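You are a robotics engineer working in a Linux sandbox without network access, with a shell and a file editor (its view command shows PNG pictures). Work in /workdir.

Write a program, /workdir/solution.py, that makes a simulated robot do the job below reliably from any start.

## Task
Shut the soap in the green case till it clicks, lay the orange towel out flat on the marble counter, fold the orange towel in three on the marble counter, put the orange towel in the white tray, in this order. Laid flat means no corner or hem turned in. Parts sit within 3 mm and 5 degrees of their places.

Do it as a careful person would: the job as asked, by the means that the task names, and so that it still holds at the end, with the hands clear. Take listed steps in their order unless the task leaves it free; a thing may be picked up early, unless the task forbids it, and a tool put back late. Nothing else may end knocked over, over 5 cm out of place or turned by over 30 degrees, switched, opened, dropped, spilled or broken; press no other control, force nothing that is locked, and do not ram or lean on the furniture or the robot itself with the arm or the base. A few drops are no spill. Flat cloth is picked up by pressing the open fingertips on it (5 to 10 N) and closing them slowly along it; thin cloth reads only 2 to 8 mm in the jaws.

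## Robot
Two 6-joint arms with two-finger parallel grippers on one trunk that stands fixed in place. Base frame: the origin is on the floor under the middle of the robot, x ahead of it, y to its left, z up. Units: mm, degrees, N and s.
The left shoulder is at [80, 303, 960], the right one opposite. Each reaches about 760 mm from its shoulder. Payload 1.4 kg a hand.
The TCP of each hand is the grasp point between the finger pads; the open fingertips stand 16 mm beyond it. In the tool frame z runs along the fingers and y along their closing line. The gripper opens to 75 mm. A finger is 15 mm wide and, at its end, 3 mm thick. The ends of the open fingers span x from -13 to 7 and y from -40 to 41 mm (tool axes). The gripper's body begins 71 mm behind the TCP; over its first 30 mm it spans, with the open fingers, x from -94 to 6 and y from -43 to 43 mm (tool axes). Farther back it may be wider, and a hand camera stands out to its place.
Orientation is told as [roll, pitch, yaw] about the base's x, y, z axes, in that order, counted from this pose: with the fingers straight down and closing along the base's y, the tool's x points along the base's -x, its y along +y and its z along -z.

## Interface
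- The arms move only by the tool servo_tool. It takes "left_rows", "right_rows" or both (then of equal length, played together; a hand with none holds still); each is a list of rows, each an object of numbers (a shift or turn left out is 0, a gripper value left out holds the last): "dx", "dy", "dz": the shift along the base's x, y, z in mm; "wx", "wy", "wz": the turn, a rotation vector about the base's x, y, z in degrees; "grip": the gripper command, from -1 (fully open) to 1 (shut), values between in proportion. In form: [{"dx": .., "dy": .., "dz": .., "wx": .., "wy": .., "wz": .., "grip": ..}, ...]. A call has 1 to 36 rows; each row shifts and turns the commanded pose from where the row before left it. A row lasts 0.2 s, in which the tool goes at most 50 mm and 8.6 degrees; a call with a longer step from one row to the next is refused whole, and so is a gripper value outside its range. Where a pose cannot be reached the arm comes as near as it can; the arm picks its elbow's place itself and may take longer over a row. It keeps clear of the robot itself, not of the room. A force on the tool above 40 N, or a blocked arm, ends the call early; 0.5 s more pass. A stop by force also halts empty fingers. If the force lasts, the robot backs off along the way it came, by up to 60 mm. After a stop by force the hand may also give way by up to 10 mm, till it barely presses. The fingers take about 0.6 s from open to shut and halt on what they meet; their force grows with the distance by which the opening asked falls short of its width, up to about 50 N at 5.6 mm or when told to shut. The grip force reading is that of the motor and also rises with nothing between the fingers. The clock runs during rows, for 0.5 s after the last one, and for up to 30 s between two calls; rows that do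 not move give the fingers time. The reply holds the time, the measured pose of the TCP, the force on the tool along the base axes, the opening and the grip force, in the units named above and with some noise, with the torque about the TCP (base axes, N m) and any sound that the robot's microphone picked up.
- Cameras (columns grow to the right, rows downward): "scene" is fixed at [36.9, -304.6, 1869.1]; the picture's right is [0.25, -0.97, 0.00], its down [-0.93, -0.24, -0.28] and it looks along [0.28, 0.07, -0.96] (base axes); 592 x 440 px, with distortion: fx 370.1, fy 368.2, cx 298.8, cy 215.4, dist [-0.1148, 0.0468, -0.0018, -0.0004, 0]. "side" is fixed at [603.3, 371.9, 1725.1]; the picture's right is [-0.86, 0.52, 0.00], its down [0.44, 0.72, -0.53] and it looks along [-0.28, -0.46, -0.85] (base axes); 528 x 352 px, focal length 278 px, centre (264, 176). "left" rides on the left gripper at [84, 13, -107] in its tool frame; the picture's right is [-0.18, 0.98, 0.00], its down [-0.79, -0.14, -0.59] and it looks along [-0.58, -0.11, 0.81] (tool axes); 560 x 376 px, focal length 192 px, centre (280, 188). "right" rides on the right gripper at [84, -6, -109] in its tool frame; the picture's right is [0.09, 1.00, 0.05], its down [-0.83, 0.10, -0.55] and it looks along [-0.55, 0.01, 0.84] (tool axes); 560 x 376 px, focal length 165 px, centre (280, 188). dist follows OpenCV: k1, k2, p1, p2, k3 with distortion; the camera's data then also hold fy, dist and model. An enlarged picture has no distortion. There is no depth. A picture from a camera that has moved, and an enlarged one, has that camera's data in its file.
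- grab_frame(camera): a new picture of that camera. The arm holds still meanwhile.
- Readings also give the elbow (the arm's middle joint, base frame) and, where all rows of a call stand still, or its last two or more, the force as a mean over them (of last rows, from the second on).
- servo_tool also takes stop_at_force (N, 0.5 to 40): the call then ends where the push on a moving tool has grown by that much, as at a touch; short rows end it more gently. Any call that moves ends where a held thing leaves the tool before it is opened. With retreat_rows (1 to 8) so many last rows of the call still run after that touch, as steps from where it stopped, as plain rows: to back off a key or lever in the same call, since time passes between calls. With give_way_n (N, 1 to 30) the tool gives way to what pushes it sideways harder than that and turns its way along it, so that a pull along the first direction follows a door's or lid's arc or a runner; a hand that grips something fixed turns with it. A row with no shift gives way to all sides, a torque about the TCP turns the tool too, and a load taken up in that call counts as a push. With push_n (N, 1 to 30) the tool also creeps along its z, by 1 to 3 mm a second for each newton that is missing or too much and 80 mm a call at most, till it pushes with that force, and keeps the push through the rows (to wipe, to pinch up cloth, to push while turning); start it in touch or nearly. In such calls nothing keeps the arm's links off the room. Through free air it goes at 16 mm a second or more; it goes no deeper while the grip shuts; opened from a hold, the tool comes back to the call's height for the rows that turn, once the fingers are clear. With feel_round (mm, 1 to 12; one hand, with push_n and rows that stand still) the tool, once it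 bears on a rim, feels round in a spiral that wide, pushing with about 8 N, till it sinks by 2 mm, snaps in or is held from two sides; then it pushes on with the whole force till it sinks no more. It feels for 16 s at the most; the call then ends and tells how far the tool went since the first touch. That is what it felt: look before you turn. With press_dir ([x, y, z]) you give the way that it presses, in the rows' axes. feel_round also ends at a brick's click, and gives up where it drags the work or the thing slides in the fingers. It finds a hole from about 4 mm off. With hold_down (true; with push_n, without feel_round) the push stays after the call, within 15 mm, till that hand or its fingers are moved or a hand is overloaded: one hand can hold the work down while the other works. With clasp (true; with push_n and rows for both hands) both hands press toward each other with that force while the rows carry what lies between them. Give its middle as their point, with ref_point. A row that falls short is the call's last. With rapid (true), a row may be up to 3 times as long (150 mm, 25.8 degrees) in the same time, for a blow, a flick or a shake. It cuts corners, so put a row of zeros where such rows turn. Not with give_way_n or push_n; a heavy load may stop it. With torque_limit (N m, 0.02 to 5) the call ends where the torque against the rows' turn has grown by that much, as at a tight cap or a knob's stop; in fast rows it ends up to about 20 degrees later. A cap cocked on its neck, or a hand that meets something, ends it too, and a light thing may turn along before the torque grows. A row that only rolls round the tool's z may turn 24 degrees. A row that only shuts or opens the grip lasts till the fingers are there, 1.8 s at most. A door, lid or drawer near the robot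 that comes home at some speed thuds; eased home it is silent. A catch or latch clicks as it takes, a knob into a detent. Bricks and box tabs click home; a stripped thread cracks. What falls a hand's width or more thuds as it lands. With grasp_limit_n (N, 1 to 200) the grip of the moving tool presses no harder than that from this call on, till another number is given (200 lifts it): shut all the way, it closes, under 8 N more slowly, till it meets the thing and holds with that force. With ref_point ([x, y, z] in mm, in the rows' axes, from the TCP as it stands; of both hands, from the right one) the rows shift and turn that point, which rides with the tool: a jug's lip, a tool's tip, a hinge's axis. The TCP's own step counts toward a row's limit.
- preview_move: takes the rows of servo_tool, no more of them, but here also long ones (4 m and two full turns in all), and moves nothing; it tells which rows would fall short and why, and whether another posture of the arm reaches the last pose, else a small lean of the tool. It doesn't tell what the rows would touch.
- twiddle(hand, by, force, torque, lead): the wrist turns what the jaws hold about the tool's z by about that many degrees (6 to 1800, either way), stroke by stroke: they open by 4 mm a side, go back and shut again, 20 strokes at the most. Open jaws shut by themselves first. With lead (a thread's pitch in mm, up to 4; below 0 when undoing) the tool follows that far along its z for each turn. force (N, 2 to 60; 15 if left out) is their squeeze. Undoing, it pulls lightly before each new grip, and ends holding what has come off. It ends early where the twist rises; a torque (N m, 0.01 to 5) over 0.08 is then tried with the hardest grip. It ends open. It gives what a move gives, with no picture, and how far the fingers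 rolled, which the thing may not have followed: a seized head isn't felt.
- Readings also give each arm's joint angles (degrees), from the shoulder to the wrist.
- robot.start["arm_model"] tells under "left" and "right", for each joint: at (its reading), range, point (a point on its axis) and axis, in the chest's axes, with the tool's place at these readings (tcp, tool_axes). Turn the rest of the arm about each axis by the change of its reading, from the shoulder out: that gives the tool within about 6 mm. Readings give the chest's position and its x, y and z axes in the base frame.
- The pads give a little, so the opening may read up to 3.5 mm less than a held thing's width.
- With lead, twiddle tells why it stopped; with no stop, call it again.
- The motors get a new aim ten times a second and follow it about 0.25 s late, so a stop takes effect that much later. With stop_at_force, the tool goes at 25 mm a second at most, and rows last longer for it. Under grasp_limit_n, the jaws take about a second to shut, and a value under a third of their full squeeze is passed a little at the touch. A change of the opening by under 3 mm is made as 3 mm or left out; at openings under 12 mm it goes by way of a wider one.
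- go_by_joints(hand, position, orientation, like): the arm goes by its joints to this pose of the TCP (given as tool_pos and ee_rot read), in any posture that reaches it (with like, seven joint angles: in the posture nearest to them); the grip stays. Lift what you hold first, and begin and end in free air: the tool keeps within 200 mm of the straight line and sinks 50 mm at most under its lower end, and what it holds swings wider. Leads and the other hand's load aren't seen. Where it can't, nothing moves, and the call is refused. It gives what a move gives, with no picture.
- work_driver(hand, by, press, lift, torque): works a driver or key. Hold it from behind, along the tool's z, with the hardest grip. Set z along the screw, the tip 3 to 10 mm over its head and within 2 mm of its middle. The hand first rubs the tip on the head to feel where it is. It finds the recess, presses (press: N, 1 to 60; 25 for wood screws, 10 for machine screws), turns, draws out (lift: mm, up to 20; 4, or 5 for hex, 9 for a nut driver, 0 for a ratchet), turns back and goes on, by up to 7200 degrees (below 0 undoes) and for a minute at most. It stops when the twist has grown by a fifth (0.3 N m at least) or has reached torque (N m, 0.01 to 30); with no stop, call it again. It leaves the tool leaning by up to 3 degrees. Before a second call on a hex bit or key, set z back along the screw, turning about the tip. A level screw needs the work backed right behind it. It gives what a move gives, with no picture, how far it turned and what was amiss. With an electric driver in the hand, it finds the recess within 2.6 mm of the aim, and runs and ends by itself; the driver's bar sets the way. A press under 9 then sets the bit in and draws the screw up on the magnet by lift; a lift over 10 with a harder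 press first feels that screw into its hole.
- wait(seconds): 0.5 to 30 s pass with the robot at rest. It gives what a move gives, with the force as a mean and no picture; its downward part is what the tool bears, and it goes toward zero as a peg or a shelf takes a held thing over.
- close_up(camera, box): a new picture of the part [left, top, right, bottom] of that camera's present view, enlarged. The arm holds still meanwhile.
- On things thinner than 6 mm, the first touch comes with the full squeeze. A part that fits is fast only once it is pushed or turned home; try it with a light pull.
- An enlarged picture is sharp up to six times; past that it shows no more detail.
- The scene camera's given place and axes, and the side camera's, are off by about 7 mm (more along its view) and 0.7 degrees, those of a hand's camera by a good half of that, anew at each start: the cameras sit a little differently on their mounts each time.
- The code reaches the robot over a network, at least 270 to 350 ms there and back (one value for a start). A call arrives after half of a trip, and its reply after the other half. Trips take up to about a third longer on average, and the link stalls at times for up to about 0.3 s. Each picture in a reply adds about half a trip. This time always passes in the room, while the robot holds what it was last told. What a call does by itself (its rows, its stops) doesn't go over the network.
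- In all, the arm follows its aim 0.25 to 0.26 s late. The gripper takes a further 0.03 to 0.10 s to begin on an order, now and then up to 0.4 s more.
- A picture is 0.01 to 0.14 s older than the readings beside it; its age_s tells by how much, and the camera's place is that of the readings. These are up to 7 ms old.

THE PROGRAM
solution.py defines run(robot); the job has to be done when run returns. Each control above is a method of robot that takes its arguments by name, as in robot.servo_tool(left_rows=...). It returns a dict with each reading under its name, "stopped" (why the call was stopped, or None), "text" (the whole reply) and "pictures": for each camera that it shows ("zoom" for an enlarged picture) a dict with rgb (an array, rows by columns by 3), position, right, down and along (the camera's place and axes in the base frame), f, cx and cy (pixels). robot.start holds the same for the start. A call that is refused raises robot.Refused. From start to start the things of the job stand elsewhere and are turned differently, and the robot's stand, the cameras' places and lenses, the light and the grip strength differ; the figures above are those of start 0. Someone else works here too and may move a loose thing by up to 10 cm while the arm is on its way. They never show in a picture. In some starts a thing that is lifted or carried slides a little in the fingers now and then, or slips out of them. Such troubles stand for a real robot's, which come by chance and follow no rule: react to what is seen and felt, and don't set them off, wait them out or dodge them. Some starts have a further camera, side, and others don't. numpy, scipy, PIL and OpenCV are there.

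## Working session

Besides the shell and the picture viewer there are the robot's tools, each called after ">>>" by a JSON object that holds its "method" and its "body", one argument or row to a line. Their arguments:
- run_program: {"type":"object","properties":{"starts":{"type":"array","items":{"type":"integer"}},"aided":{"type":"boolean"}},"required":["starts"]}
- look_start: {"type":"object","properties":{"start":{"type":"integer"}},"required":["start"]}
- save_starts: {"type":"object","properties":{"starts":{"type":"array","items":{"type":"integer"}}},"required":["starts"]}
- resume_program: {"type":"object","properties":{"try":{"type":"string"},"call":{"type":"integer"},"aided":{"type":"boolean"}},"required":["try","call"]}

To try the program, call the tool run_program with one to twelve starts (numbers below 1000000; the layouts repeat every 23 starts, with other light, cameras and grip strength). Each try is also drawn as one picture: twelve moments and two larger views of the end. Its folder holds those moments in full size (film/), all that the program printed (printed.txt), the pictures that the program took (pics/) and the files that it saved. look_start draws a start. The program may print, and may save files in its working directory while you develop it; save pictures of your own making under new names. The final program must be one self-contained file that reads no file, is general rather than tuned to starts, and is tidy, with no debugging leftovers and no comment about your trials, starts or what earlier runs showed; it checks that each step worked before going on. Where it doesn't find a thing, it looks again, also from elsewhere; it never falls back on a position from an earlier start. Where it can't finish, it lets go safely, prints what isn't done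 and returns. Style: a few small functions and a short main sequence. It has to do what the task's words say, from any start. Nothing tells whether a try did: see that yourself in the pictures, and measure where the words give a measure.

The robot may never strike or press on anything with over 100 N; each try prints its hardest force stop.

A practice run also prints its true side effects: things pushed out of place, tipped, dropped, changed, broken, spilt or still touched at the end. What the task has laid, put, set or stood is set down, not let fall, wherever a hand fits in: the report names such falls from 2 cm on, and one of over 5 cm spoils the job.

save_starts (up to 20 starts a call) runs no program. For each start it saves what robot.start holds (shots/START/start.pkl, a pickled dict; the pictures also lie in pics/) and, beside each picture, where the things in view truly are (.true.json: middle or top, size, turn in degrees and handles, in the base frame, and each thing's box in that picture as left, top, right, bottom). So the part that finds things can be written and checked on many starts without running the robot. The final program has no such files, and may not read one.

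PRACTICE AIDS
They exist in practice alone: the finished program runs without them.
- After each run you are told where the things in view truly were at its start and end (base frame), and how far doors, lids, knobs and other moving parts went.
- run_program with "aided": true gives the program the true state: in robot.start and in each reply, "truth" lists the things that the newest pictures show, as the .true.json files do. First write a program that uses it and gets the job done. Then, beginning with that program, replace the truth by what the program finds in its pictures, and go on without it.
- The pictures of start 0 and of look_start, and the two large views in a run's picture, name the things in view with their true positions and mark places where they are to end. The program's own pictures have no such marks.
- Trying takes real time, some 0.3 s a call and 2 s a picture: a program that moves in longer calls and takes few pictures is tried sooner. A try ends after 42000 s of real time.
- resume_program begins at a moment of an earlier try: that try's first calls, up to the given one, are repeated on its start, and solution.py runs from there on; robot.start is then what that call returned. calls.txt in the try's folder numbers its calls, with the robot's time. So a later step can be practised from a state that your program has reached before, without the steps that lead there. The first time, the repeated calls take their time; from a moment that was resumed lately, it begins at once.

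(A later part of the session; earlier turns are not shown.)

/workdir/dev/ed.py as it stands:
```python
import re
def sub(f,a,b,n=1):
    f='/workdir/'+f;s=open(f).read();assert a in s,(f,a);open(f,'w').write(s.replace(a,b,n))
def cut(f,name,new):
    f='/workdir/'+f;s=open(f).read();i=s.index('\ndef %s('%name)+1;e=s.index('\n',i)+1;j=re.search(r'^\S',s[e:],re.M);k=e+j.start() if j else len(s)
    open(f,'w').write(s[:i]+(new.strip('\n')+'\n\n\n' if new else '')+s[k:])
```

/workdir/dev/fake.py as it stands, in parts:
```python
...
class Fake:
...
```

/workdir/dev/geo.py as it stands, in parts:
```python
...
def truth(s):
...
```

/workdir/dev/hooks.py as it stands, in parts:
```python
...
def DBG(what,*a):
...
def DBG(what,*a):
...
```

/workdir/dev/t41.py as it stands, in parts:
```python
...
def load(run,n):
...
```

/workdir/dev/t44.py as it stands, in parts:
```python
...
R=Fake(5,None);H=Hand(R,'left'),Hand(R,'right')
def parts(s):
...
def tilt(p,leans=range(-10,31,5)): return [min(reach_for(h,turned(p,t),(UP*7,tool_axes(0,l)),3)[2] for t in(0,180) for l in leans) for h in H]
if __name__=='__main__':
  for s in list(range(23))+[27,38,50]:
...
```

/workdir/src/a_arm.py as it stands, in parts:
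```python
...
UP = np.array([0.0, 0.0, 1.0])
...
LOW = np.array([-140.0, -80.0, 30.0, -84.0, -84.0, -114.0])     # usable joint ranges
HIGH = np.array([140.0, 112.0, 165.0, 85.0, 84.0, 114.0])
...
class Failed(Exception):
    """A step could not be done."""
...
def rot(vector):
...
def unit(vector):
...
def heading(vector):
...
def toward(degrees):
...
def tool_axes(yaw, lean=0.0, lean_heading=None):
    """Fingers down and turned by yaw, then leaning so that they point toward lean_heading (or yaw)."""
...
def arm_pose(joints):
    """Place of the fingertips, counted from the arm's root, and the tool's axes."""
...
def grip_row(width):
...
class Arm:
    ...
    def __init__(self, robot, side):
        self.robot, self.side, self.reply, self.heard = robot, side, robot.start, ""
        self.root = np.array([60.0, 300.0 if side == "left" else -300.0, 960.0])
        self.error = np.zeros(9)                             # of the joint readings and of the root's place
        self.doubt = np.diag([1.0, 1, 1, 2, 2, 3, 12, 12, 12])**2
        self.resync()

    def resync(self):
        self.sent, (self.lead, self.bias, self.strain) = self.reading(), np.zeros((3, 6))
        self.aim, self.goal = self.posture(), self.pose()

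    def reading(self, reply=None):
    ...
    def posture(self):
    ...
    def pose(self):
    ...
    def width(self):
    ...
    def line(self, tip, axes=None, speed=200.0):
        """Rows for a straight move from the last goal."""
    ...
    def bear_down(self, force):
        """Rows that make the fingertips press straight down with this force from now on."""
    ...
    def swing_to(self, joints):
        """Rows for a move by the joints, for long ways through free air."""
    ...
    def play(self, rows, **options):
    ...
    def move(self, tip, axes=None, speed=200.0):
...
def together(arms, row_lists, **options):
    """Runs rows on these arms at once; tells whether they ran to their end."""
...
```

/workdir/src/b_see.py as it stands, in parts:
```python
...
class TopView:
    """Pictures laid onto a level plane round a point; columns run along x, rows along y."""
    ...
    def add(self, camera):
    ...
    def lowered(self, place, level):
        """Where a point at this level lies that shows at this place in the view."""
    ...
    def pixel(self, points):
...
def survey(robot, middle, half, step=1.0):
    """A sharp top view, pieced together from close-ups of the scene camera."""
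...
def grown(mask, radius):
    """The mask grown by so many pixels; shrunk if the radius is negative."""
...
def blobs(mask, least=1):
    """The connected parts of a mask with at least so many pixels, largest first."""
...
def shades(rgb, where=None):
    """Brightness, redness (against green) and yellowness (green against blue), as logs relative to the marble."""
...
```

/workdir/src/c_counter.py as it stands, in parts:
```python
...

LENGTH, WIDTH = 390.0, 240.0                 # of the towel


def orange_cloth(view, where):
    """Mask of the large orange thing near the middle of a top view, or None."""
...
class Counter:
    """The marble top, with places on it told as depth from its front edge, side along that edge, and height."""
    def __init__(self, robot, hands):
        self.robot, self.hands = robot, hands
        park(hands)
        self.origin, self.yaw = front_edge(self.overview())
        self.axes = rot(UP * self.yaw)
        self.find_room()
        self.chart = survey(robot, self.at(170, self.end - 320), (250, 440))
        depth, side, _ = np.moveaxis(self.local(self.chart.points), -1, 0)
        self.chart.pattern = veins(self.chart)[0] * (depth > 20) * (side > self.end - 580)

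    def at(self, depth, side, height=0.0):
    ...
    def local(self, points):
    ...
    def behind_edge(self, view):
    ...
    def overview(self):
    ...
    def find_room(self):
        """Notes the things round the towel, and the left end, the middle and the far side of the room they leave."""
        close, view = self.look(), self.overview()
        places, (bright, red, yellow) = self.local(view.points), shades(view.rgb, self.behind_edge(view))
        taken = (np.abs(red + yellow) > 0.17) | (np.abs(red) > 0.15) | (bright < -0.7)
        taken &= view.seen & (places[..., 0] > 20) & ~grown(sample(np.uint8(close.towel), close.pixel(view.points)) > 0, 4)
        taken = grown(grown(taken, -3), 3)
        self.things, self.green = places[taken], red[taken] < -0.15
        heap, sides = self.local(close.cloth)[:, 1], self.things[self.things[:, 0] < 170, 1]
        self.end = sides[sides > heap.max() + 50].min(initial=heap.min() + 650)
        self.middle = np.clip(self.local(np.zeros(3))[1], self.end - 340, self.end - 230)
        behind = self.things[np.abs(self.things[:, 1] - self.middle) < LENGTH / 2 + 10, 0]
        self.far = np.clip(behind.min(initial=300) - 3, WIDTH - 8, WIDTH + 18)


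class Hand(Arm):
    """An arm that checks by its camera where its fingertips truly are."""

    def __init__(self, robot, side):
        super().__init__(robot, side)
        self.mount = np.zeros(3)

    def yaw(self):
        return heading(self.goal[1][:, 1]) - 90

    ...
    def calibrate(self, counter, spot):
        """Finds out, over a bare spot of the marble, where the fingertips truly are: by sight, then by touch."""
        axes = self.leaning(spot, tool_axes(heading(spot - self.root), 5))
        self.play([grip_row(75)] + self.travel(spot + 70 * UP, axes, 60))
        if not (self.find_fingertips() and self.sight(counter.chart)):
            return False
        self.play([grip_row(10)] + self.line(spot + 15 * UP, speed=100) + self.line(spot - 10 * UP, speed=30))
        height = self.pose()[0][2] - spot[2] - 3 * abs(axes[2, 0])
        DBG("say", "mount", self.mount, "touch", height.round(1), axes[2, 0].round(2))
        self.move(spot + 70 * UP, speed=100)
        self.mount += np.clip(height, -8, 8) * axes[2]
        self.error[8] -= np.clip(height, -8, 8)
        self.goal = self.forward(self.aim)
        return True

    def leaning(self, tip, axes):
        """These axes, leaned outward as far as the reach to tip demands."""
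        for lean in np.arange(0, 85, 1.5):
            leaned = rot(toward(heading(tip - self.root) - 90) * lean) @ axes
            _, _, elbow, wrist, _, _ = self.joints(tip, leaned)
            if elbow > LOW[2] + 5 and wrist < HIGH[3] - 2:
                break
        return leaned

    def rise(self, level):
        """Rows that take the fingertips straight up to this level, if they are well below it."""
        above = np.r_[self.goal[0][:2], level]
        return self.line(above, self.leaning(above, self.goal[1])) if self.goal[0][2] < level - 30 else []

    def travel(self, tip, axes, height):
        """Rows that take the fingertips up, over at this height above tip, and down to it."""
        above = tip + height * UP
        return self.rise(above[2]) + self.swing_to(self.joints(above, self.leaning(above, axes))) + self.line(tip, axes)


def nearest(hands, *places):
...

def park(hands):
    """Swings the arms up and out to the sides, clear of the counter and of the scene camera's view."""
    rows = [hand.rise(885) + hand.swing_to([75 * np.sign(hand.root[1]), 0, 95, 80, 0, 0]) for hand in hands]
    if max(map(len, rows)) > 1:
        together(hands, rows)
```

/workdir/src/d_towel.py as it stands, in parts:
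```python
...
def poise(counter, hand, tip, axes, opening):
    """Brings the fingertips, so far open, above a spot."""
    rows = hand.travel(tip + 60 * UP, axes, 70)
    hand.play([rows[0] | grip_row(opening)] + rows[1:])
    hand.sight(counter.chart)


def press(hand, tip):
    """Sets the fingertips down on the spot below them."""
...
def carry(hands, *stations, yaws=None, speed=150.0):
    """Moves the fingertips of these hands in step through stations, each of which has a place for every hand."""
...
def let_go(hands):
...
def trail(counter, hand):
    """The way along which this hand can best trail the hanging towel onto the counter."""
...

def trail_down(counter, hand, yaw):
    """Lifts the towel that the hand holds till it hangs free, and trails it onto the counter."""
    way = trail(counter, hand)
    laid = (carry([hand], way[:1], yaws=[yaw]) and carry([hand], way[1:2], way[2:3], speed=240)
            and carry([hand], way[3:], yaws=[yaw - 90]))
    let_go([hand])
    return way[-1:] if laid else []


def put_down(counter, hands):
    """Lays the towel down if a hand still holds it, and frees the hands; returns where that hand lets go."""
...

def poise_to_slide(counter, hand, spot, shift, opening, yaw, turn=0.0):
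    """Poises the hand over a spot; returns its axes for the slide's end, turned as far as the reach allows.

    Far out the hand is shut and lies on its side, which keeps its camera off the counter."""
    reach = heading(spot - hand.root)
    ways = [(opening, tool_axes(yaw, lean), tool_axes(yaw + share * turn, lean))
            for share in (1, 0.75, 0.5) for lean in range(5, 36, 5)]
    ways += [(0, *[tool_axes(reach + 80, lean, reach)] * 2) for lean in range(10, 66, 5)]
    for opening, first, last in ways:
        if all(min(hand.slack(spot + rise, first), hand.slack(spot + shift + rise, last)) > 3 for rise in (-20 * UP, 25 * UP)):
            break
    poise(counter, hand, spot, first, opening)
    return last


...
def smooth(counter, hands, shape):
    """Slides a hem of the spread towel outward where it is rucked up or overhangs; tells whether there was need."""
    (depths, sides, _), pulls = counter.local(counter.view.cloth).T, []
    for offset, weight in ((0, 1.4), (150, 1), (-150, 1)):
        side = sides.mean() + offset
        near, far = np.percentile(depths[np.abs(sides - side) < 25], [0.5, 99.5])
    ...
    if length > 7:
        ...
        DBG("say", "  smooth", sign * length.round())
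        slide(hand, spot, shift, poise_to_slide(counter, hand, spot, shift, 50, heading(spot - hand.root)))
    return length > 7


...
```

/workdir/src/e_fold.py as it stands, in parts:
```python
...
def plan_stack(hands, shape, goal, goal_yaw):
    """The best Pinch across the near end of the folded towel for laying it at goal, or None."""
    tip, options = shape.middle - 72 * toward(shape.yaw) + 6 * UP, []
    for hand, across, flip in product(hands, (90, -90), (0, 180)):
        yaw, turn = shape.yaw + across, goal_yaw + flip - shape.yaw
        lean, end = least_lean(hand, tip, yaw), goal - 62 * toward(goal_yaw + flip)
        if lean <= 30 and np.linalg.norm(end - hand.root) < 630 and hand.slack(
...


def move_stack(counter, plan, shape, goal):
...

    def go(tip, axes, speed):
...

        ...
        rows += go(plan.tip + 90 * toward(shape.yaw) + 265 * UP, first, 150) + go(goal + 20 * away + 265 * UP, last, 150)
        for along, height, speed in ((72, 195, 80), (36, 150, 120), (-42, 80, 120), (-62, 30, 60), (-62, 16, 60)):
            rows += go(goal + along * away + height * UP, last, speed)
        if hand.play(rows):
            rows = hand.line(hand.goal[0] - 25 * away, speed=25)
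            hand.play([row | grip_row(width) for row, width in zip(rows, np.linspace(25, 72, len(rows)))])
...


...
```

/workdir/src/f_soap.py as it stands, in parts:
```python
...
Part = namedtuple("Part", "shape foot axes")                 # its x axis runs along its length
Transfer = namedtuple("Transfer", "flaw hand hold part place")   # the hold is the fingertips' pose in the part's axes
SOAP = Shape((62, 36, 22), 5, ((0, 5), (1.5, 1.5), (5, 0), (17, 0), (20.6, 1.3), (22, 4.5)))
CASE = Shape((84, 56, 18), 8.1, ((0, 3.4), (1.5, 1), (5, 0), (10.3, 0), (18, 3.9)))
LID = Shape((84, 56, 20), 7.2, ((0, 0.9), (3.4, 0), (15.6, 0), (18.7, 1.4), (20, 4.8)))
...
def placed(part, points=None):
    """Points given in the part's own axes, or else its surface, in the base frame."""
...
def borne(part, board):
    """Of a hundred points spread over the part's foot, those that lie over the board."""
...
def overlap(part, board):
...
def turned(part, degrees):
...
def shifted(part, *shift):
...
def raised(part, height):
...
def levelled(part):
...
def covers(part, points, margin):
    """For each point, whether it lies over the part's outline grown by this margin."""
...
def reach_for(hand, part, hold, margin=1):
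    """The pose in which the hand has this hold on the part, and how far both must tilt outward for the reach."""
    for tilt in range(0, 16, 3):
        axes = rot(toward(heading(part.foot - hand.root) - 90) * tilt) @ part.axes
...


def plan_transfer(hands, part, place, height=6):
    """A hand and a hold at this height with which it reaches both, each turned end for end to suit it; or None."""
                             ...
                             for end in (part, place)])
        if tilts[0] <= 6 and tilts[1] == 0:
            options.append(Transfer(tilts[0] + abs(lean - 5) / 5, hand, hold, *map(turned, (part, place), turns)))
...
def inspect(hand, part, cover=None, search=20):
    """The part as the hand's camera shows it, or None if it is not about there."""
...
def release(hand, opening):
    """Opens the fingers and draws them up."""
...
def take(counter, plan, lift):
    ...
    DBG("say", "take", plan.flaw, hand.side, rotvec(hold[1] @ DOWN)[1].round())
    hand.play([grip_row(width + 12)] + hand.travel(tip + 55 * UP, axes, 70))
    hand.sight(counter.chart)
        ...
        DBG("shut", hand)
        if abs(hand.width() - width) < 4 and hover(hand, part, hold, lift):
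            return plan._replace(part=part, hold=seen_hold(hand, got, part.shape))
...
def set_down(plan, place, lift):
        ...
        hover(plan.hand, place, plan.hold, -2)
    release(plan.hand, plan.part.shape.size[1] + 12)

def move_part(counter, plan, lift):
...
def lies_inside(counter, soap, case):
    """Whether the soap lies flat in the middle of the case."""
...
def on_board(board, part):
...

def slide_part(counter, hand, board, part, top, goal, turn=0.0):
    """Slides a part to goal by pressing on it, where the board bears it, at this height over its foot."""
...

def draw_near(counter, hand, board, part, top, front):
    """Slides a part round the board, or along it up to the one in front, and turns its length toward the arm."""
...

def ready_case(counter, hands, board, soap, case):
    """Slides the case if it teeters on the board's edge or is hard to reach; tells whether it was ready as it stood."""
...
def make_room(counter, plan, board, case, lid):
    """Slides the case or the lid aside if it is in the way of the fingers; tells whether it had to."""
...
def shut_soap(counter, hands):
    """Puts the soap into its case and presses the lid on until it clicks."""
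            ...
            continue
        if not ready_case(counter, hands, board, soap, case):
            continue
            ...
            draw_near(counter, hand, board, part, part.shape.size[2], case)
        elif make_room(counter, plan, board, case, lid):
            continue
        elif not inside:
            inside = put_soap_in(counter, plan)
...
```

View /workdir/v/a.png

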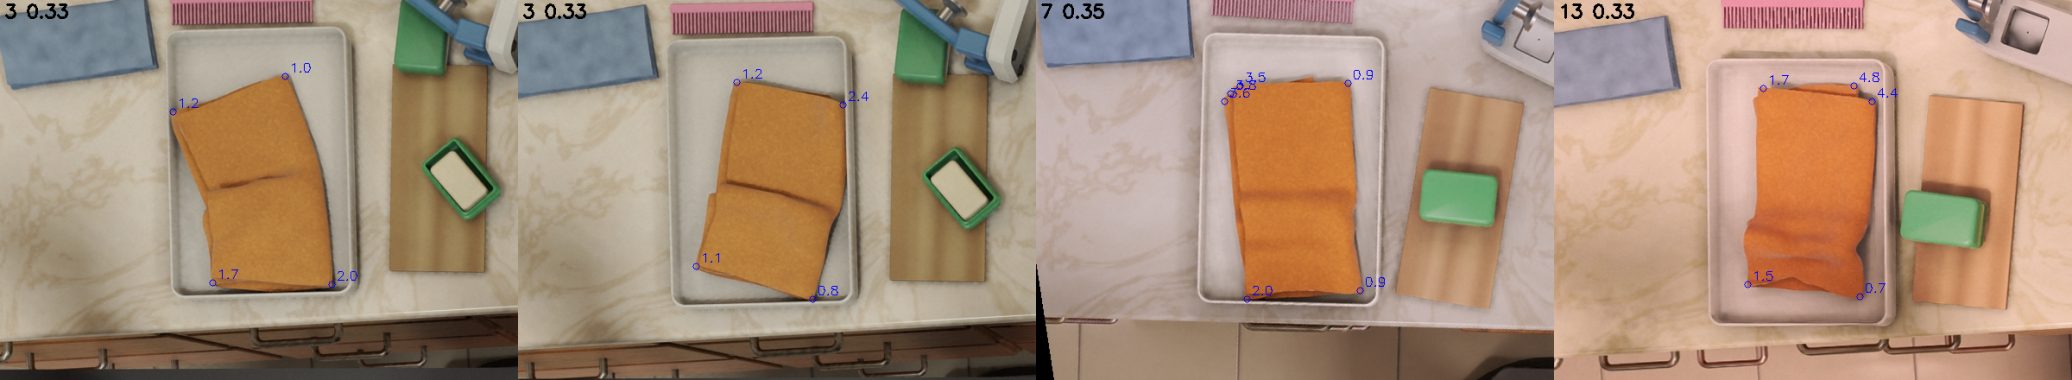

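```bash
cd /workdir && cp -r src src_bak2 && cd dev && cat > e1.py <<'E'
from ed import *
A,Cc,D,E,F='src/a_arm.py','src/c_counter.py','src/d_towel.py','src/e_fold.py','src/f_soap.py'
sub(A,'''        self.resync()

    def resync(self):
        self.sent, (self.lead, self.bias, self.strain) = self.reading(), np.zeros((3, 6))
        self.aim, self.goal = self.posture(), self.pose()
''','''        self.lead = np.zeros(6)
        self.resync()

    def resync(self):
        """Takes the pose at which the arm has come to rest as its goal."""
        self.aim, self.goal, (self.bias, self.strain) = self.posture(), self.pose(), np.zeros((2, 6))
        self.sent = arm_pose(self.aim + self.lead)
''')
sub(Cc,'''LENGTH, WIDTH = 390.0, 240.0                 # of the towel
''','''LENGTH, WIDTH = 390.0, 240.0                 # of the towel
HAND_BOX = np.array([[-94, -50, -260], [110, 50, -87]])         # round a hand's body and camera, in tool axes
CRUISE = 945.0                               # with the fingertips at this level a hand passes over everything
''')
sub(Cc,'''        self.find_room()
        self.chart''','''        self.find_room()
        hands[0].post = hands[1].post = self.find_post()
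        self.chart''')
sub(Cc,'''WIDTH - 8, WIDTH + 18)
''','''WIDTH - 8, WIDTH + 18)

    def find_post(self):
        """Points along the blue lever that stands upright behind the soap's board, if there is one."""
        view = self.overview()
        (depth, side, _), (_, red, yellow) = np.moveaxis(self.local(view.points), -1, 0), shades(view.rgb, self.behind_edge(view))
        blue = (red < -0.2) & (yellow < -0.15) & (np.abs(depth - 380) < 160) & (np.abs(side - self.end - 20) < 140)
        for lever in blobs(grown(blue, -2), 10)[:1]:
            foot = min(view.points[lever], key=lambda place: np.linalg.norm(place - view.eye))
            return view.lowered(foot, self.origin[2] + 55) + np.linspace([0, 0, 0], self.axes @ [0, -30, 190], 12)
        return np.zeros((0, 3))
''')
sub(Cc,'''        self.mount = np.zeros(3)

''','''        self.mount, self.post = np.zeros(3), np.zeros((0, 3))

    def clearance(self, tip, axes):
        """How much more than a safe distance the hand's body keeps from the post."""
        points = (self.post - tip) @ axes
        return np.linalg.norm(points - np.clip(points, *HAND_BOX), axis=1).min(initial=np.inf) - 22

    def slack(self, tip, axes):
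        return min(super().slack(tip, axes), self.clearance(tip, axes))

''')
sub(Cc,'''as far as the reach to tip demands."""''','''as far as the reach to tip and the post demand."""''')
sub(Cc,'''            if elbow > LOW[2] + 5 and wrist < HIGH[3] - 2:
''','''            reached = elbow > LOW[2] + np.interp(tip[2], [850, 1200], [5, 25]) and wrist < HIGH[3] - 2
            if reached and (lean > 30 or self.clearance(tip, leaned) > 0):
''')
sub(Cc,'''    def travel(self, tip, axes, height):
        """Rows that take the fingertips up, over at this height above tip, and down to it."""
        above = tip + height * UP
        return self.rise(above[2]) + self.swing_to''','''    def travel(self, tip, axes):
        """Rows that take the fingertips up, over, and down to tip."""
        above = np.r_[tip[:2], CRUISE]
        return self.rise() + self.swing_to''')
sub(Cc,"def rise(self, level):","def rise(self, level=CRUISE):")
sub(Cc,"self.travel(spot + 70 * UP, axes, 60)","self.travel(spot + 70 * UP, axes)")
cut(Cc,'park','''
def park(hands):
    """Swings the arms up and out to the sides, clear of the counter and of the scene camera's view."""
    rows = [hand.rise() + hand.swing_to([75 * np.sign(hand.root[1]), 0, 95, 80, 0, 0]) for hand in hands]
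    if max(map(len, rows)) > 1:
        together(hands, rows)
    for hand in hands:
        DBG("sight", "park", hand.side, hand.aim + hand.bias - hand.posture(), hand.bias)
        if np.abs(hand.aim + hand.bias - hand.posture()).max() > 2.5:
            hand.resync()
''')
sub(D,"hand.travel(tip + 60 * UP, axes, 70)","hand.travel(tip + 60 * UP, axes)")
sub(F,"hand.travel(tip + 55 * UP, axes, 70)","hand.travel(tip + 55 * UP, axes)")
cut(D,'trail_down','''
def trail_down(counter, hand, yaw):
    """Lifts the towel that the hand holds till it hangs free, and trails it onto the counter."""
    way = trail(counter, hand)
    carry([hand], way[:1], yaws=[yaw])
    carry([hand], way[1:2], way[2:3], speed=240)
    carry([hand], way[3:], yaws=[yaw - 90])
    let_go([hand])
    return way[-1:]
''')
cut(D,'poise_to_slide','''
def poise_to_slide(counter, hand, spot, shift, opening):
    """Poises the hand over a spot. Far out it is shut and lies on its side, which keeps its camera off the counter."""
    reach = heading(spot - hand.root)
    ways = [(tool_axes(reach, lean), opening) for lean in range(5, 36, 5)]
    ways += [(tool_axes(reach + 80, lean, reach), 0) for lean in range(10, 66, 5)]
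    places = spot - 20 * UP, spot + 25 * UP, spot + shift - 20 * UP, spot + shift + 25 * UP
    poise(counter, hand, spot, *next((way for way in ways if min(hand.slack(tip, way[0]) for tip in places) > 3), ways[-1]))
''')
cut(D,'slide','''
def slide(hand, spot, shift, force):
    """Presses on the thing at the spot below the fingertips and slides it, for as long as they stay on it."""
    press(hand, spot)
    goal, left = hand.pose()[0] + shift, np.linalg.norm(shift)
    going = hand.play(hand.bear_down(force) + [{}])
    while going and left > 4 and (hand.goal[0] - goal) @ unit(shift) < 40 and hand.pose()[0][2] > spot[2] - 10:
        going = hand.move(hand.goal[0] + min(left + 4, 25) * unit(shift), speed=50)
        left = (goal - hand.pose()[0]) @ unit(shift)
    DBG("true", hand, "slid")
    hand.play(hand.line(np.r_[hand.pose()[0][:2], hand.goal[0][2]]) + hand.bear_down(0) + hand.rise())
''')
sub(D,"        slide(hand, spot, shift, poise_to_slide(counter, hand, spot, shift, 50, heading(spot - hand.root)))\n",
"        poise_to_slide(counter, hand, spot, shift, 50)\n        slide(hand, spot, shift, 4)\n")
sub(E,"((72, 195, 80), (36, 150, 120), (-42, 80, 120), (-62, 30, 60), (-62, 16, 60))","((92, 195, 80), (56, 145, 120), (-28, 80, 120), (-50, 30, 60), (-50, 8, 60))")
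sub(E,"hand.goal[0] - 25 * away, speed=25","hand.goal[0] - 30 * away, speed=30")
sub(E,"shape.middle - 72 * toward(shape.yaw)","shape.middle - 66 * toward(shape.yaw)")
sub(E,"goal - 62 * toward(goal_yaw + flip)","goal - 50 * toward(goal_yaw + flip)")
# soap
sub(F,'def plan_transfer(hands, part, place, height=6):','def plan_transfer(hands, part, place, height=6, most_tilt=6):')
sub(F,'if tilts[0] <= 6 and','if tilts[0] <= most_tilt and')
sub(F,'for tilt in range(0, 16, 3):','for tilt in range(0, 19, 3):')
cut(F,'slide_part','''
def slide_part(counter, hand, board, part, top, goal):
    """Slides a part to goal by pressing on it, where the board bears it, at this height over its foot."""
    spot = top * UP + (borne(part, board).mean(0) - part.foot if part.shape is LID and overlap(part, board) > 0.2 else 0)
    poise_to_slide(counter, hand, part.foot + spot, goal - part.foot, 20)
    part = inspect(hand, part)
    if part:
        slide(hand, levelled(part).foot + spot, (goal - part.foot) * [1, 1, 0], 7)


def is_free(part, others, margin):
    return not any(covers(a, placed(b), margin).any() for other in others for a, b in ((part, other), (other, part)))


def nearest_place(hand, board, part, others):
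    """The free place on the board that is nearest to the arm, with the part's length turned toward it."""
    feet = placed(board, np.array(list(product(range(-76, 77, 8), (-16, 0, 16), [2]))))
    places = (Part(part.shape, foot, rot(UP * heading(foot - hand.root)))
              for foot in sorted(feet, key=lambda foot: np.linalg.norm(foot - hand.root)))
    return next((place for place in places if is_free(place, others, 14)), part)


def slide_goal(board, part, others):
    """How far the part can be slid toward the front: along the board, or round it if it lies beside it."""
    x, y, z = on_board(board, part)
    x, y = (-70, 0) if overlap(part, board) > 0.15 else (max(x - 100, -70), y) if y < -95 else (max(x - 50, 170), -110)
    feet = np.linspace(part.foot, shifted(board, x, y, z).foot, 25)
    return next((foot for foot, ahead in zip(feet, feet[1:]) if not is_free(part._replace(foot=ahead), others, 6)), feet[-1])
''')
cut(F,'draw_near','''
def fetch(counter, hands, board, part, parts):
    """Carries a part to where it is easier to reach, or slides it nearer; tells whether either could be done."""
    others = [other for other in parts if not covers(part, other.foot, 0)]
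    hand, (height, top) = nearest(hands, board.foot), {SOAP: (12, 22), CASE: (4, 6 if len(others) == 2 else 26), LID: (6, 20)}[part.shape]
    place, goal = nearest_place(hand, board, part, others), slide_goal(board, part, others)
    if np.linalg.norm(place.foot - part.foot) < 25 and abs(place.axes[:, 0] @ part.axes[:, 1]) < 0.3:
        return False
    can_slide = np.linalg.norm(goal - part.foot) > 20
    plan = plan_transfer(hands, part, place, height, 6 if can_slide else 15)
    if plan:
        move_part(counter, plan, 32)
    elif can_slide:
        slide_part(counter, nearest(hands, part.foot), board, part, top, goal)
    return bool(plan or can_slide)
''')
cut(F,'ready_case','''
def steady_case(counter, hands, board, soap, case):
    """Slides the case onto the board or off it if it teeters on its edge; tells whether it had to."""
    share, (x, y, _) = overlap(case, board), on_board(board, case)
    if 0 < share < 0.7:
        goal = (np.clip(x, -75, 75), 0) if share > 0.2 else (x + 15 * np.sign(x) * (abs(x) > 120), 1.2 * y)
        top = 26 if covers(case, soap.foot, 0) else 6
        slide_part(counter, nearest(hands, case.foot), board, case, top, shifted(board, *goal, 0).foot)
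    return 0 < share < 0.7
''')
s=open('/workdir/'+F).read();i=s.index("        if not ready_case(");j=s.index("        elif make_room(")
s=s[:i]+'''        if steady_case(counter, hands, board, soap, case):
            continue
        inside = inside and lies_inside(counter, soap, case)
        part, height = (lid, 6) if inside else (soap, 15.5 if covers(case, soap.foot, 0) else 12)
        plan = plan_transfer(hands, part, case, height)
        if (not plan or inside and overlap(case, board) == 0) and any(
                fetch(counter, hands, board, thing, (soap, case, lid)) for thing in (case, part)):
            continue
        if not plan:
            raise Failed("the soap, its case or its lid is out of reach")
        if'''+s[j+12:].replace("        elif not inside:","        if not inside:")
open('/workdir/'+F,'w').write(s)
E
python e1.py; tail -32 ../src/f_soap.py; cat > t46.py <<'E'
from t44 import *
import pickle,collections
# lever per layout, in the true counter frame
posts={}
for s in range(60):
    st=load(s);c=dbg.CF(truth(s));C=Counter.__new__(Counter);C.robot=Fake(s,st['pictures']['scene']);C.origin=c(-157,0,0);C.axes=c.R;C.yaw=c.yaw;C.end=-85
    p=C.find_post();T=truth(s).get('crusher lever')
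    if len(p): posts.setdefault(s%23,[]).append(c.inv(p))
    if not len(p) or T: print(s,len(p) and (p[0]-T['pivot']).round(),len(p) and (p[-1]-T['handles'][0]).round(),end=' | ')
print()
for l,v in posts.items(): print(l,*[(p[0,:2]+[157,0]).round().astype(int) for p in v],end=' | ')
pickle.dump(posts,open('posts.pkl','wb'))
E
python t46.py
```

```text
def shut_soap(counter, hands):
    """Puts the soap into its case and presses the lid on until it clicks."""
    lid_place, inside = None, False
    for _ in range(DBG("tries", 24)):
        board, soap, case, lid = look_for_soap(counter, hands, lid_place)
        if not case:
            move_part(counter, plan_transfer(hands, raised(lid, 15), lid_place), 35)
            inside = False
            continue
        if steady_case(counter, hands, board, soap, case):
            continue
        inside = inside and lies_inside(counter, soap, case)
        part, height = (lid, 6) if inside else (soap, 15.5 if covers(case, soap.foot, 0) else 12)
        plan = plan_transfer(hands, part, case, height)
        if (not plan or inside and overlap(case, board) == 0) and any(
                fetch(counter, hands, board, thing, (soap, case, lid)) for thing in (case, part)):
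            continue
        if not plan:
            raise Failed("the soap, its case or its lid is out of reach")
        if make_room(counter, plan, board, case, lid):
            continue
        if not inside:
            inside = put_soap_in(counter, plan)
        elif put_lid_on(counter, plan):
            return
        else:
            lid_place = lid
    raise Failed("the lid does not click shut")


4 [-32.  -8.   0.] [-25.  -7.   6.] | 6 0 0 | 7 [ 47. -26.   0.] [ 59. -27.   5.] | 9 0 0 | 10 0 0 | 12 0 0 | 13 0 0 | 14 0 0 | 22 0 0 | 31 [-10.  -5.   0.] [-13.  -4.   5.] | 33 [-20.  -2.   0.] [-21.  -1.   5.] | 37 0 0 | 42 [-10. -22.   0.] [-25. -27.   6.] | 47 0 0 | 48 0 0 | 53 0 0 | 57 [39. 18.  0.] [49. 17.  5.] | 
0 [358 -64] [408 -57] [364 -57] | 1 [383  27] [329 -33] | 2 [386 -73] [442 -59] | 3 [314 -65] [310 -94] [356 -58] | 4 [366 -67] [368 -72] [381 -67] | 5 [372 -54] [358 -36] [348 -45] | 7 [393 -77] [347 -44] | 8 [330 -61] [337 -64] [315 -81] | 11 [444 -44] [360 -66] [446 -54] | 15 [339 -91] [321 -79] | 16 [465 -33] [366 -84] | 17 [350 -52] [332 -51] | 18 [387 -15] [402 -17] | 19 [339 -69] [352 -88] | 20 [345 -72] [386 -18] | 21 [436 -21] [407 -54] | 6 [386 -79] [419 -63] | 9 [350  -1] [373  -5] | 10 [343 -59] [330 -73] | 12 [ 466 -114] [417 -93] | 13 [316 -72] [331 -72] | 22 [457 -69] | 
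```

```bash
cd /workdir/dev && cat > t47.py <<'E'
from t44 import *
ims=[]
for s in (6,7,9,10,12,13,14,22,37,47,48,53,57,16,11,1):
    st=load(s);c=dbg.CF(truth(s));v=TopView(c(220,-60,55),170,2).add(st['pictures']['scene']);b,r,y=shades(v.rgb,v.seen)
    m=np.dstack([np.clip(-r*400,0,255),np.clip(-y*600,0,255),0*r])
    ims.append(np.vstack([v.rgb,m]).astype('u1').transpose(1,0,2)[::-1,::-1])
cv2.imwrite('/workdir/v/a.png',np.vstack([np.hstack(ims[i:i+4]) for i in range(0,16,4)])[...,::-1])
E
python t47.py
```

```text
(no output)
```

View /workdir/v/a.png

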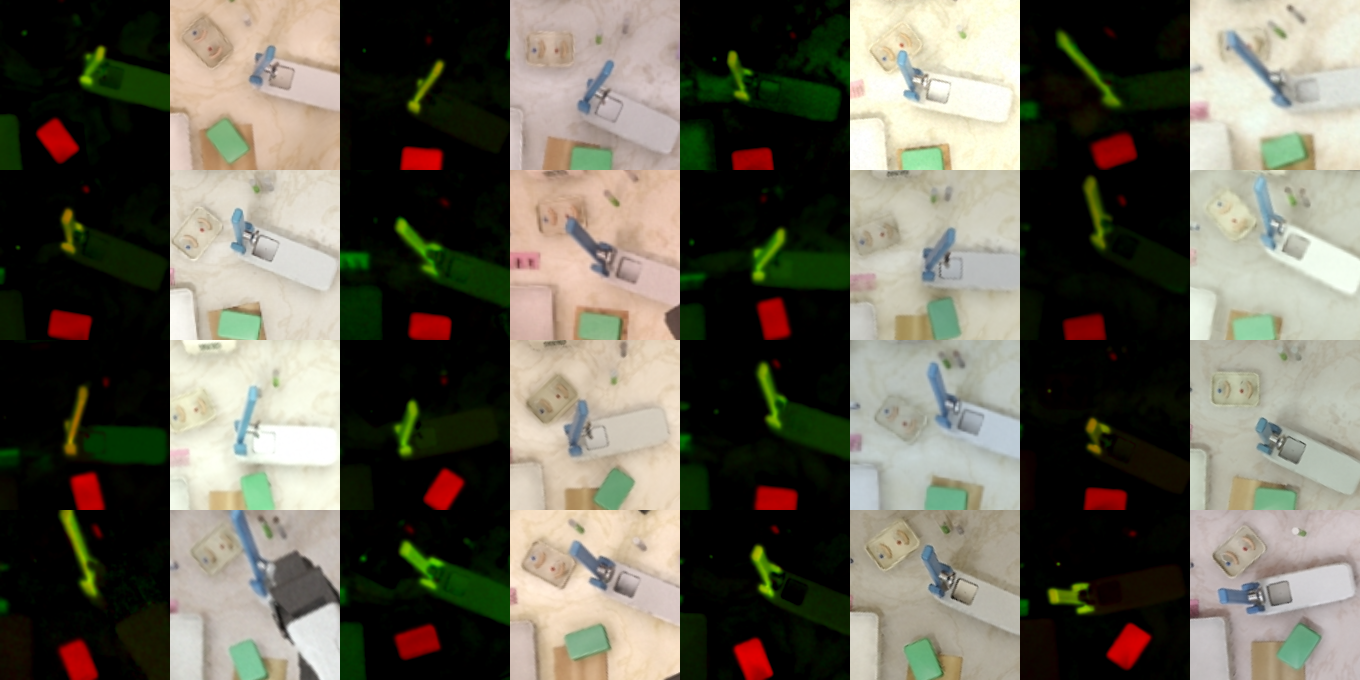

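```bash
cd /workdir/dev && cat > e1.py <<'E'
from ed import *
Cc='src/c_counter.py'
s=open('/workdir/'+Cc).read();i=s.index("        view = self.overview()\n        (depth, side, _), (_, red");j=s.index("        return np.zeros((0, 3))")
s=s[:i]+'''        view = survey(self.robot, self.at(350, self.end + 20, 55), 130, 2)
        _, red, yellow = shades(view.rgb, view.seen)
        for lever in blobs((red + yellow < -0.3) & (red < -0.1) & (yellow < -0.07), 80)[:1]:
            distances = np.linalg.norm((view.points[lever] - view.eye)[:, :2], axis=1)
            foot = view.points[lever][distances < distances.min() + 35].mean(0)
            return np.linspace(foot, foot + self.axes @ [0, -30, 190], 12)
'''+s[j:]
open('/workdir/'+Cc,'w').write(s)
E
python e1.py; python t46.py
```

```text
4 [-24.  -4.   0.] [-17.  -3.   6.] | 7 [-7.  9.  0.] [5. 8. 5.] | 13 [35. 10.  0.] [47.  9.  6.] | 31 [-7. -3.  0.] [-11.  -2.   5.] | 33 [-16.   6.   0.] [-17.   7.   5.] | 42 [  4. -18.   0.] [-12. -23.   6.] | 53 [26.  4.  0.] [38.  3.  6.] | 57 [-14.   5.   0.] [-4.  4.  5.] | 
0 [367 -57] [390 -48] [370 -55] | 1 [387  -5] [336 -29] [337 -17] | 2 [393 -71] [390 -64] [387 -80] | 3 [321 -61] [319 -90] [367 -75] | 4 [375 -64] [377 -67] [388 -62] | 5 [349 -57] [362 -30] [352 -41] | 6 [394 -68] [375 -73] [417 -74] | 7 [338 -44] [357 -39] [370 -47] | 8 [339 -56] [339 -63] [321 -74] | 9 [365 -13] [359   2] [382  -4] | 10 [347 -69] [348 -52] [335 -69] | 11 [394 -67] [372 -55] [394 -70] | 12 [401 -31] [ 422 -112] [399 -29] | 13 [389 -66] [324 -68] [339 -67] | 14 [343 -46] [336 -28] | 15 [349 -89] [330 -84] | 16 [436 -74] [376 -81] | 17 [357 -46] [337 -43] | 18 [374 -59] [347 -40] | 19 [349 -65] [366 -85] | 20 [348 -66] [337 -45] | 21 [439 -16] [416 -50] | 22 [408 -47] [418 -50] | 
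```

```bash
cd /workdir/dev && sed -i 's/(red + yellow < -0.3) & (red < -0.1) & (yellow < -0.07)/(red + yellow < -0.27) \& (red < -0.06) \& (yellow < -0.06)/' ../src/c_counter.py && cat > t47.py <<'E'
from t44 import *
ims=[]
for s in range(60):
    st=load(s);c=dbg.CF(truth(s));C=Counter.__new__(Counter);C.robot=Fake(s,st['pictures']['scene']);C.origin=c(-157,0,0);C.axes=c.R;C.yaw=c.yaw;C.end=-85
    p=C.find_post();v=TopView(c(220,-60,55),110,2).add(st['pictures']['scene']);im=v.rgb.astype('u1')
    for q in p[[0,-1]] if len(p) else []: cv2.circle(im,tuple(v.pixel(v.eye+(q-v.eye)*(v.origin[2]-v.eye[2])/(q-v.eye)[2]).astype(int)),3,(255,0,0),-1)
    ims.append(im.transpose(1,0,2)[::-1,::-1])
cv2.imwrite('/workdir/v/a.png',np.vstack([np.hstack(ims[i:i+12]) for i in range(0,60,12)])[...,::-1])
E
python t47.py; python t46.py >/dev/null
```

```text
(no output)
```

View /workdir/v/a.png

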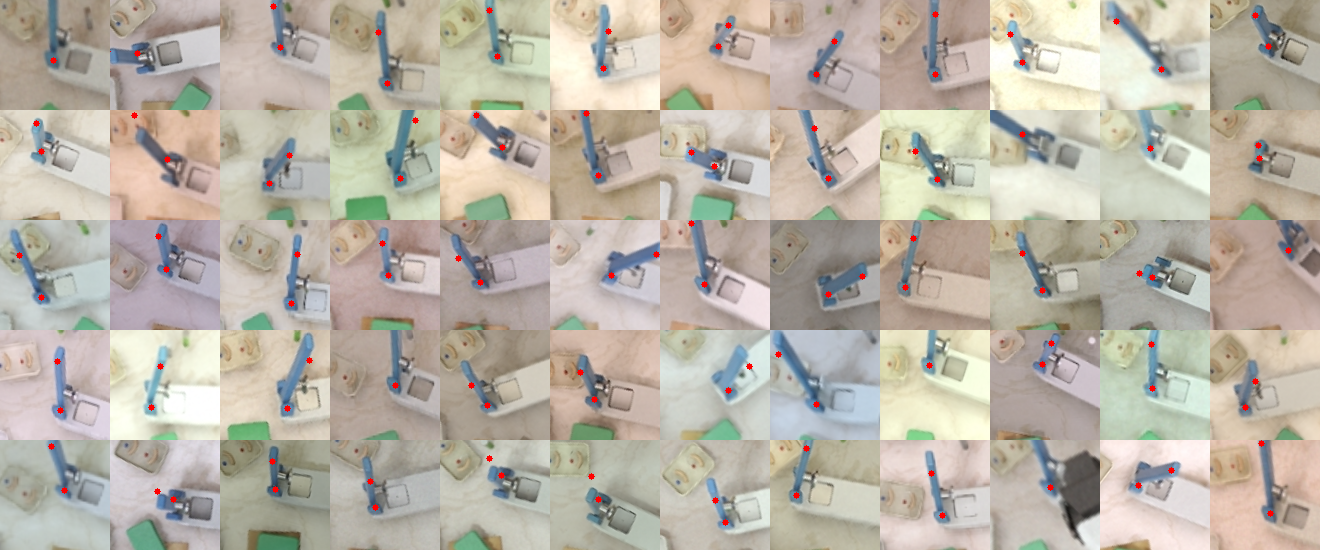

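```bash
cd /workdir/dev && cat > e1.py <<'E'
from ed import *
Cc='src/c_counter.py'
sub(Cc,"(view.points[lever] - view.eye)[:, :2]","(view.points[lever] - view.eye + 200 * self.axes[:, 0])[:, :2]")
sub(Cc,".min(initial=np.inf) - 22",".min(initial=np.inf) - 26")
E
python e1.py; python t46.py >/dev/null; cat > t48.py <<'E'
from t44 import *
import pickle,collections,sys
from multiprocessing import Pool
posts=pickle.load(open('posts.pkl','rb'));F=f_soap
LAY={l:parts(l) for l in range(23)};CF={s:dbg.CF(truth(s)) for s in range(60)}
def sim(a):
    l,s=a;c0,*ps=LAY[l];c=CF[s]
    b,so,ca,li=[Part(p.shape,c(*c0.inv(p.foot)),c.R@c0.R.T@p.axes) for p in ps];W={SOAP:so,CASE:ca,LID:li};log=[]
    for h in H: h.post=np.array([c(*q) for q in posts[l][s%len(posts[l])]])
    def put(part,new):
        if part.shape is CASE and covers(W[CASE],W[SOAP].foot,0): W[SOAP]=raised(new,4)._replace(shape=SOAP)
        W[part.shape]=new._replace(shape=part.shape)
    N={SOAP:'s',CASE:'c',LID:'l'}
    F.look_for_soap=lambda *a:(b,W[SOAP],W[CASE],W[LID])
    def mv(C,plan,lift): log.append('M'+N[plan.part.shape]+str(reach_for(plan.hand,plan.part,plan.hold,3)[2]));put(plan.part,plan.place)
    def sl(C,h,board,part,top,goal): log.append('S'+N[part.shape]);put(part,part._replace(foot=np.r_[goal[:2],part.foot[2]]))
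    def ps_(C,plan): log.append('in%d'%reach_for(plan.hand,plan.part,plan.hold,3)[2]);W[SOAP]=raised(W[CASE],4)._replace(shape=SOAP);return True
    def pl(C,plan): log.append('on%d'%reach_for(plan.hand,plan.part,plan.hold,3)[2]);return True
    F.move_part,F.slide_part,F.put_soap_in,F.put_lid_on,F.lies_inside=mv,sl,ps_,pl,lambda *a:True
    try: F.shut_soap(None,H)
    except Failed as e: log.append('FAIL')
    return l,s,' '.join(log)
if __name__=='__main__':
    far=[s for s in CF if CF[s].inv([60,0,765])[0]<-450]
    R_=Pool(4).map(sim,[(s%23,s) for s in range(60)]+[(l,s) for l in range(23) for s in far])
    print('; '.join(f'{s}:{x}' for l,s,x in R_[:60] if x!='in0 on0'))
    print(len(R_)-60,[(l,s,x[:40]) for l,s,x in R_[60:] if 'FAIL' in x]);print(collections.Counter(w for *_,x in R_[60:] for w in x.split()))
E
nproc; time python t48.py
```

```text
2
1:in0 Mc0 Sl on0; 3:in0 on3; 4:in0 on6; 6:Sc in0 on3; 9:Sc in0 on0; 11:Sc in0 on0; 12:in0 on6; 15:Sc Sc in0 Mc0 Sl Sl Sl on0; 18:in0 Mc0 Sl Sl on0; 19:Sc in0 Mc0 on0; 22:in0 Mc0 Sl on0; 25:in0 Mc0 Sl on0; 26:Mc3 in0 Mc0 Sl on0; 27:Mc6 in0 Mc0 Sl Ml9 on0; 29:Sc in0 Mc0 Sl on3; 32:Sc in0 on0; 34:Sc in0 on0; 38:in0 Mc0 Sl Sl on3; 40:FAIL; 41:in0 Mc0 Sl on0; 42:Sc in0 Mc0 on0; 45:Sc Mc6 in0 Mc0 Sl Mc0 FAIL; 48:in0 Mc0 Sl on6; 52:Sc in0 on3; 55:Sc in0 on0; 57:Sc in0 on0; 58:in0 Mc0 Sl on0
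368 [(2, 15, 'FAIL'), (2, 40, 'Sc Mc12 in0 Mc0 Sl FAIL'), (2, 45, 'Sc in0 Sc Mc3 Sl FAIL'), (3, 40, 'Mc15 in0 Mc0 Sl Mc0 FAIL'), (4, 15, 'Sc Mc6 in0 Mc0 Sl FAIL'), (4, 40, 'Sc Mc12 in0 Mc0 Sl FAIL'), (4, 45, 'Sc Mc9 in0 Mc0 Sl FAIL'), (5, 40, 'Mc6 in0 Mc0 Sl FAIL'), (6, 40, 'Sc Mc12 in0 Sl FAIL'), (6, 45, 'Sc Mc9 in0 Sl FAIL'), (7, 40, 'Mc12 in0 Sl FAIL'), (8, 40, 'Sc in0 Mc0 Sl FAIL'), (10, 15, 'in0 Mc0 Sl FAIL'), (10, 40, 'Mc6 in0 Sl FAIL'), (10, 45, 'Mc3 in0 Sl FAIL'), (11, 40, 'Sc in0 Mc0 Sl FAIL'), (12, 40, 'Mc6 in0 Sl FAIL'), (12, 45, 'Mc3 in0 Sl FAIL'), (13, 15, 'FAIL'), (13, 40, 'FAIL'), (13, 45, 'FAIL'), (16, 40, 'Mc12 in0 Mc0 Sl Mc0 FAIL'), (17, 15, 'FAIL'), (17, 40, 'FAIL'), (17, 45, 'FAIL'), (18, 40, 'in0 Mc0 Sl FAIL'), (19, 40, 'Sc in0 Mc0 Sl FAIL'), (20, 40, 'in0 Mc0 Sl FAIL'), (20, 45, 'in0 Mc0 Sl FAIL'), (21, 15, 'FAIL'), (21, 40, 'FAIL'), (21, 45, 'FAIL'), (22, 15, 'Sc Mc3 in0 Sl FAIL'), (22, 40, 'Sc Mc9 in0 Mc0 Sl Mc0 FAIL'), (22, 45, 'Sc Mc6 in0 Mc0 Sl Mc0 FAIL')]
Counter({'in0': 357, 'Sl': 274, 'Mc0': 229, 'on0': 210, 'Sc': 88, 'on6': 67, 'on3': 56, 'FAIL': 35, 'Mc6': 21, 'Mc3': 21, 'Ml9': 15, 'Ml12': 6, 'Mc12': 5, 'Mc9': 5, 'Ml15': 3, 'Mc15': 2, 'in3': 1})
real	0m50.908s
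user	1m37.568s
sys	0m0.090s
```

```bash
cd /workdir/dev && cat > e1.py <<'E'
from ed import *
F='src/f_soap.py'
cut(F,'plan_transfer','''
def plan_transfer(hands, part, place, height=6, awkward=False):
    """A hand and a hold at this height with which it reaches both, each turned end for end to suit it; or None.

    An awkward hold, askew and more tilted, reaches farther."""
    options = []
    for hand, lean, skew in product(hands, range(-10, 31, 5), (0, -20, 20) if awkward else [0]):
        hold = UP * (height + abs(lean) / 12), tool_axes(skew, lean)
        tilts, turns = zip(*[min((reach_for(hand, turned(end, turn), hold, 3)[2], turn) for turn in (0, 180))
                             for end in (part, place)])
        if tilts[0] <= (12 if awkward else 6) and tilts[1] == 0:
            flaw = tilts[0] + abs(lean - 5) / 5 + abs(skew) / 4
            options.append(Transfer(flaw, hand, hold, *map(turned, (part, place), turns)))
    return min(options, key=lambda option: option.flaw, default=None)
''')
sub(F,"plan_transfer(hands, part, place, height, 6 if can_slide else 15)","plan_transfer(hands, part, place, height, not can_slide)")
sub(F,'for tilt in range(0, 19, 3):','for tilt in range(0, 16, 3):')
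sub(F,"    hand.play([grip_row(width + 12)] + hand.travel","    skew = abs(hold[1][0, 1])\n    hand.play([grip_row(width + 12 + 20 * skew)] + hand.travel")
sub(F,"abs(hand.width() - width) < 4 and","abs(hand.width() - width) < 4 + 15 * skew and")
sub(F,"    release(plan.hand, plan.part.shape.size[1] + 12)","    release(plan.hand, max(plan.hand.width(), plan.part.shape.size[1]) + 12)")
sub(F,"@ part.axes[:, 1]) < 0.3:","@ part.axes[:, 1]) < 0.45:")
E
python e1.py; sed -i "s/log.append('M'+N\[plan.part.shape\]+/log.append('MK'[abs(plan.hold[1][0,1])>.1 and 1 or 0]+N[plan.part.shape]+/" t48.py; time python t48.py
```

```text
1:in0 Mc0 Sl on0; 3:in0 on3; 4:in0 on6; 6:Sc in0 on3; 9:Sc in0 on0; 11:Sc in0 on0; 12:in0 on6; 15:Sc Sc in0 Mc0 Sl Sl Sl on0; 18:in0 Mc0 Sl Sl on0; 19:Sc in0 Mc0 on0; 22:in0 Mc0 Sl on0; 25:in0 Mc0 Sl on0; 26:Mc3 in0 Mc0 Sl on0; 27:Mc6 in0 Mc0 Sl Kl0 on0; 29:Sc in0 Mc0 Sl on3; 32:Sc in0 on0; 34:Sc in0 on0; 38:in0 Mc0 Sl Sl on3; 40:FAIL; 41:in0 Mc0 Sl on0; 42:Sc in0 Mc0 on0; 45:Sc Mc6 in0 Mc0 Sl Mc0 FAIL; 48:in0 Mc0 Sl on6; 52:Sc in0 on3; 55:Sc in0 on0; 57:Sc in0 on0; 58:in0 Mc0 Sl on0
368 [(2, 15, 'FAIL'), (2, 40, 'Sc Kc6 in0 Mc0 Sl FAIL'), (2, 45, 'Sc in0 Sc Mc3 Sl FAIL'), (3, 40, 'Kc9 in0 Mc0 Sl Mc0 FAIL'), (4, 15, 'Sc Mc6 in0 Mc0 Sl FAIL'), (4, 40, 'Sc Kc6 in0 Mc0 Sl FAIL'), (4, 45, 'Sc Kc0 in0 Mc0 Sl FAIL'), (5, 40, 'Mc6 in0 Mc0 Sl FAIL'), (6, 40, 'Sc Mc12 in0 Sl FAIL'), (6, 45, 'Sc Mc9 in0 Sl FAIL'), (7, 40, 'Kc3 in0 Sl FAIL'), (8, 40, 'Sc in0 Mc0 Sl FAIL'), (10, 15, 'in0 Mc0 Sl FAIL'), (10, 40, 'Mc6 in0 Sl FAIL'), (10, 45, 'Mc3 in0 Sl FAIL'), (11, 40, 'Sc in0 Mc0 Sl FAIL'), (12, 40, 'Mc6 in0 Sl FAIL'), (12, 45, 'Mc3 in0 Sl FAIL'), (13, 15, 'FAIL'), (13, 40, 'FAIL'), (13, 45, 'FAIL'), (16, 40, 'Kc6 in0 Mc0 Sl Mc0 FAIL'), (17, 15, 'FAIL'), (17, 40,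 'FAIL'), (17, 45, 'FAIL'), (18, 40, 'in0 Mc0 Sl FAIL'), (19, 40, 'Sc in0 Mc0 Sl FAIL'), (20, 40, 'in0 Mc0 Sl FAIL'), (20, 45, 'in0 Mc0 Sl FAIL'), (21, 15, 'FAIL'), (21, 40, 'FAIL'), (21, 45, 'FAIL'), (22, 15, 'Sc Mc3 in0 Sl FAIL'), (22, 40, 'Sc Kc3 in0 Mc0 Sl Mc0 FAIL'), (22, 45, 'Sc Mc6 in0 Mc0 Sl Mc0 FAIL')]
Counter({'in0': 357, 'Sl': 274, 'Mc0': 229, 'on0': 210, 'Sc': 88, 'on6': 67, 'on3': 56, 'FAIL': 35, 'Mc6': 21, 'Mc3': 21, 'Kl3': 10, 'Kl6': 5, 'Kc6': 4, 'Kl0': 4, 'Ml9': 3, 'Kc0': 2, 'Mc9': 2, 'Kc3': 2, 'Kc9': 1, 'in3': 1, 'Ml12': 1, 'Mc12': 1, 'Kl9': 1})
real	0m47.115s
user	1m31.780s
sys	0m0.101s
```

```bash
cd /workdir/dev && cat > t49.py <<'E'
from t44 import *
for s in (40,45):
    c,b,so,ca,li=parts(s);h=nearest(H,b.foot);L=lambda p:((c.inv(p.foot)+[157,0,0]).round(),round(heading(p.axes[:,0])-c.yaw),np.linalg.norm((p.foot-h.root)[:2]).round())
    pl=nearest_place(h,b,ca,[so,li]);print(h.side,L(b),L(so),L(ca),L(pl),tilt(ca),tilt(pl))
h=H[0]
for lean in (20,25,30,35,40):
  print(lean,[max(r for r in range(400,700,2) if reach_for(h,Part(CASE,np.r_[h.root[:2]+[r,0],765],rot(UP*a)),(UP*7,tool_axes(0,lean)),3)[2]<=t) for a in(0,30,60,90) for t in (0,6,12)])
E
python t49.py
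```

```text
left (array([-49.,  71., -10.]), -9, np.float64(364.0)) (array([ 64., -56.,   6.]), -94, np.float64(513.0)) (array([136.,   4.,   7.]), 85, np.float64(560.0)) (array([-121.,   98.,   -8.]), -12, np.float64(288.0)) [9, 15] [0, 15]
left (array([162., -15.,   0.]), -3, np.float64(578.0)) (array([ 70., -60.,   6.]), -74, np.float64(513.0)) (array([161., -12.,   6.]), 81, np.float64(577.0)) (array([134.,   3.,   2.]), -19, np.float64(547.0)) [12, 12] [0, 15]
20 [560, 588, 616, 552, 582, 610, 534, 564, 592, 510, 538, 568]
25 [582, 612, 638, 572, 602, 630, 546, 574, 602, 508, 536, 566]
30 [606, 634, 660, 592, 620, 648, 556, 584, 612, 504, 534, 562]
35 [628, 656, 682, 612, 640, 666, 566, 594, 622, 498, 530, 558]
40 [650, 676, 698, 632, 658, 684, 576, 604, 630, 490, 526, 552]
```

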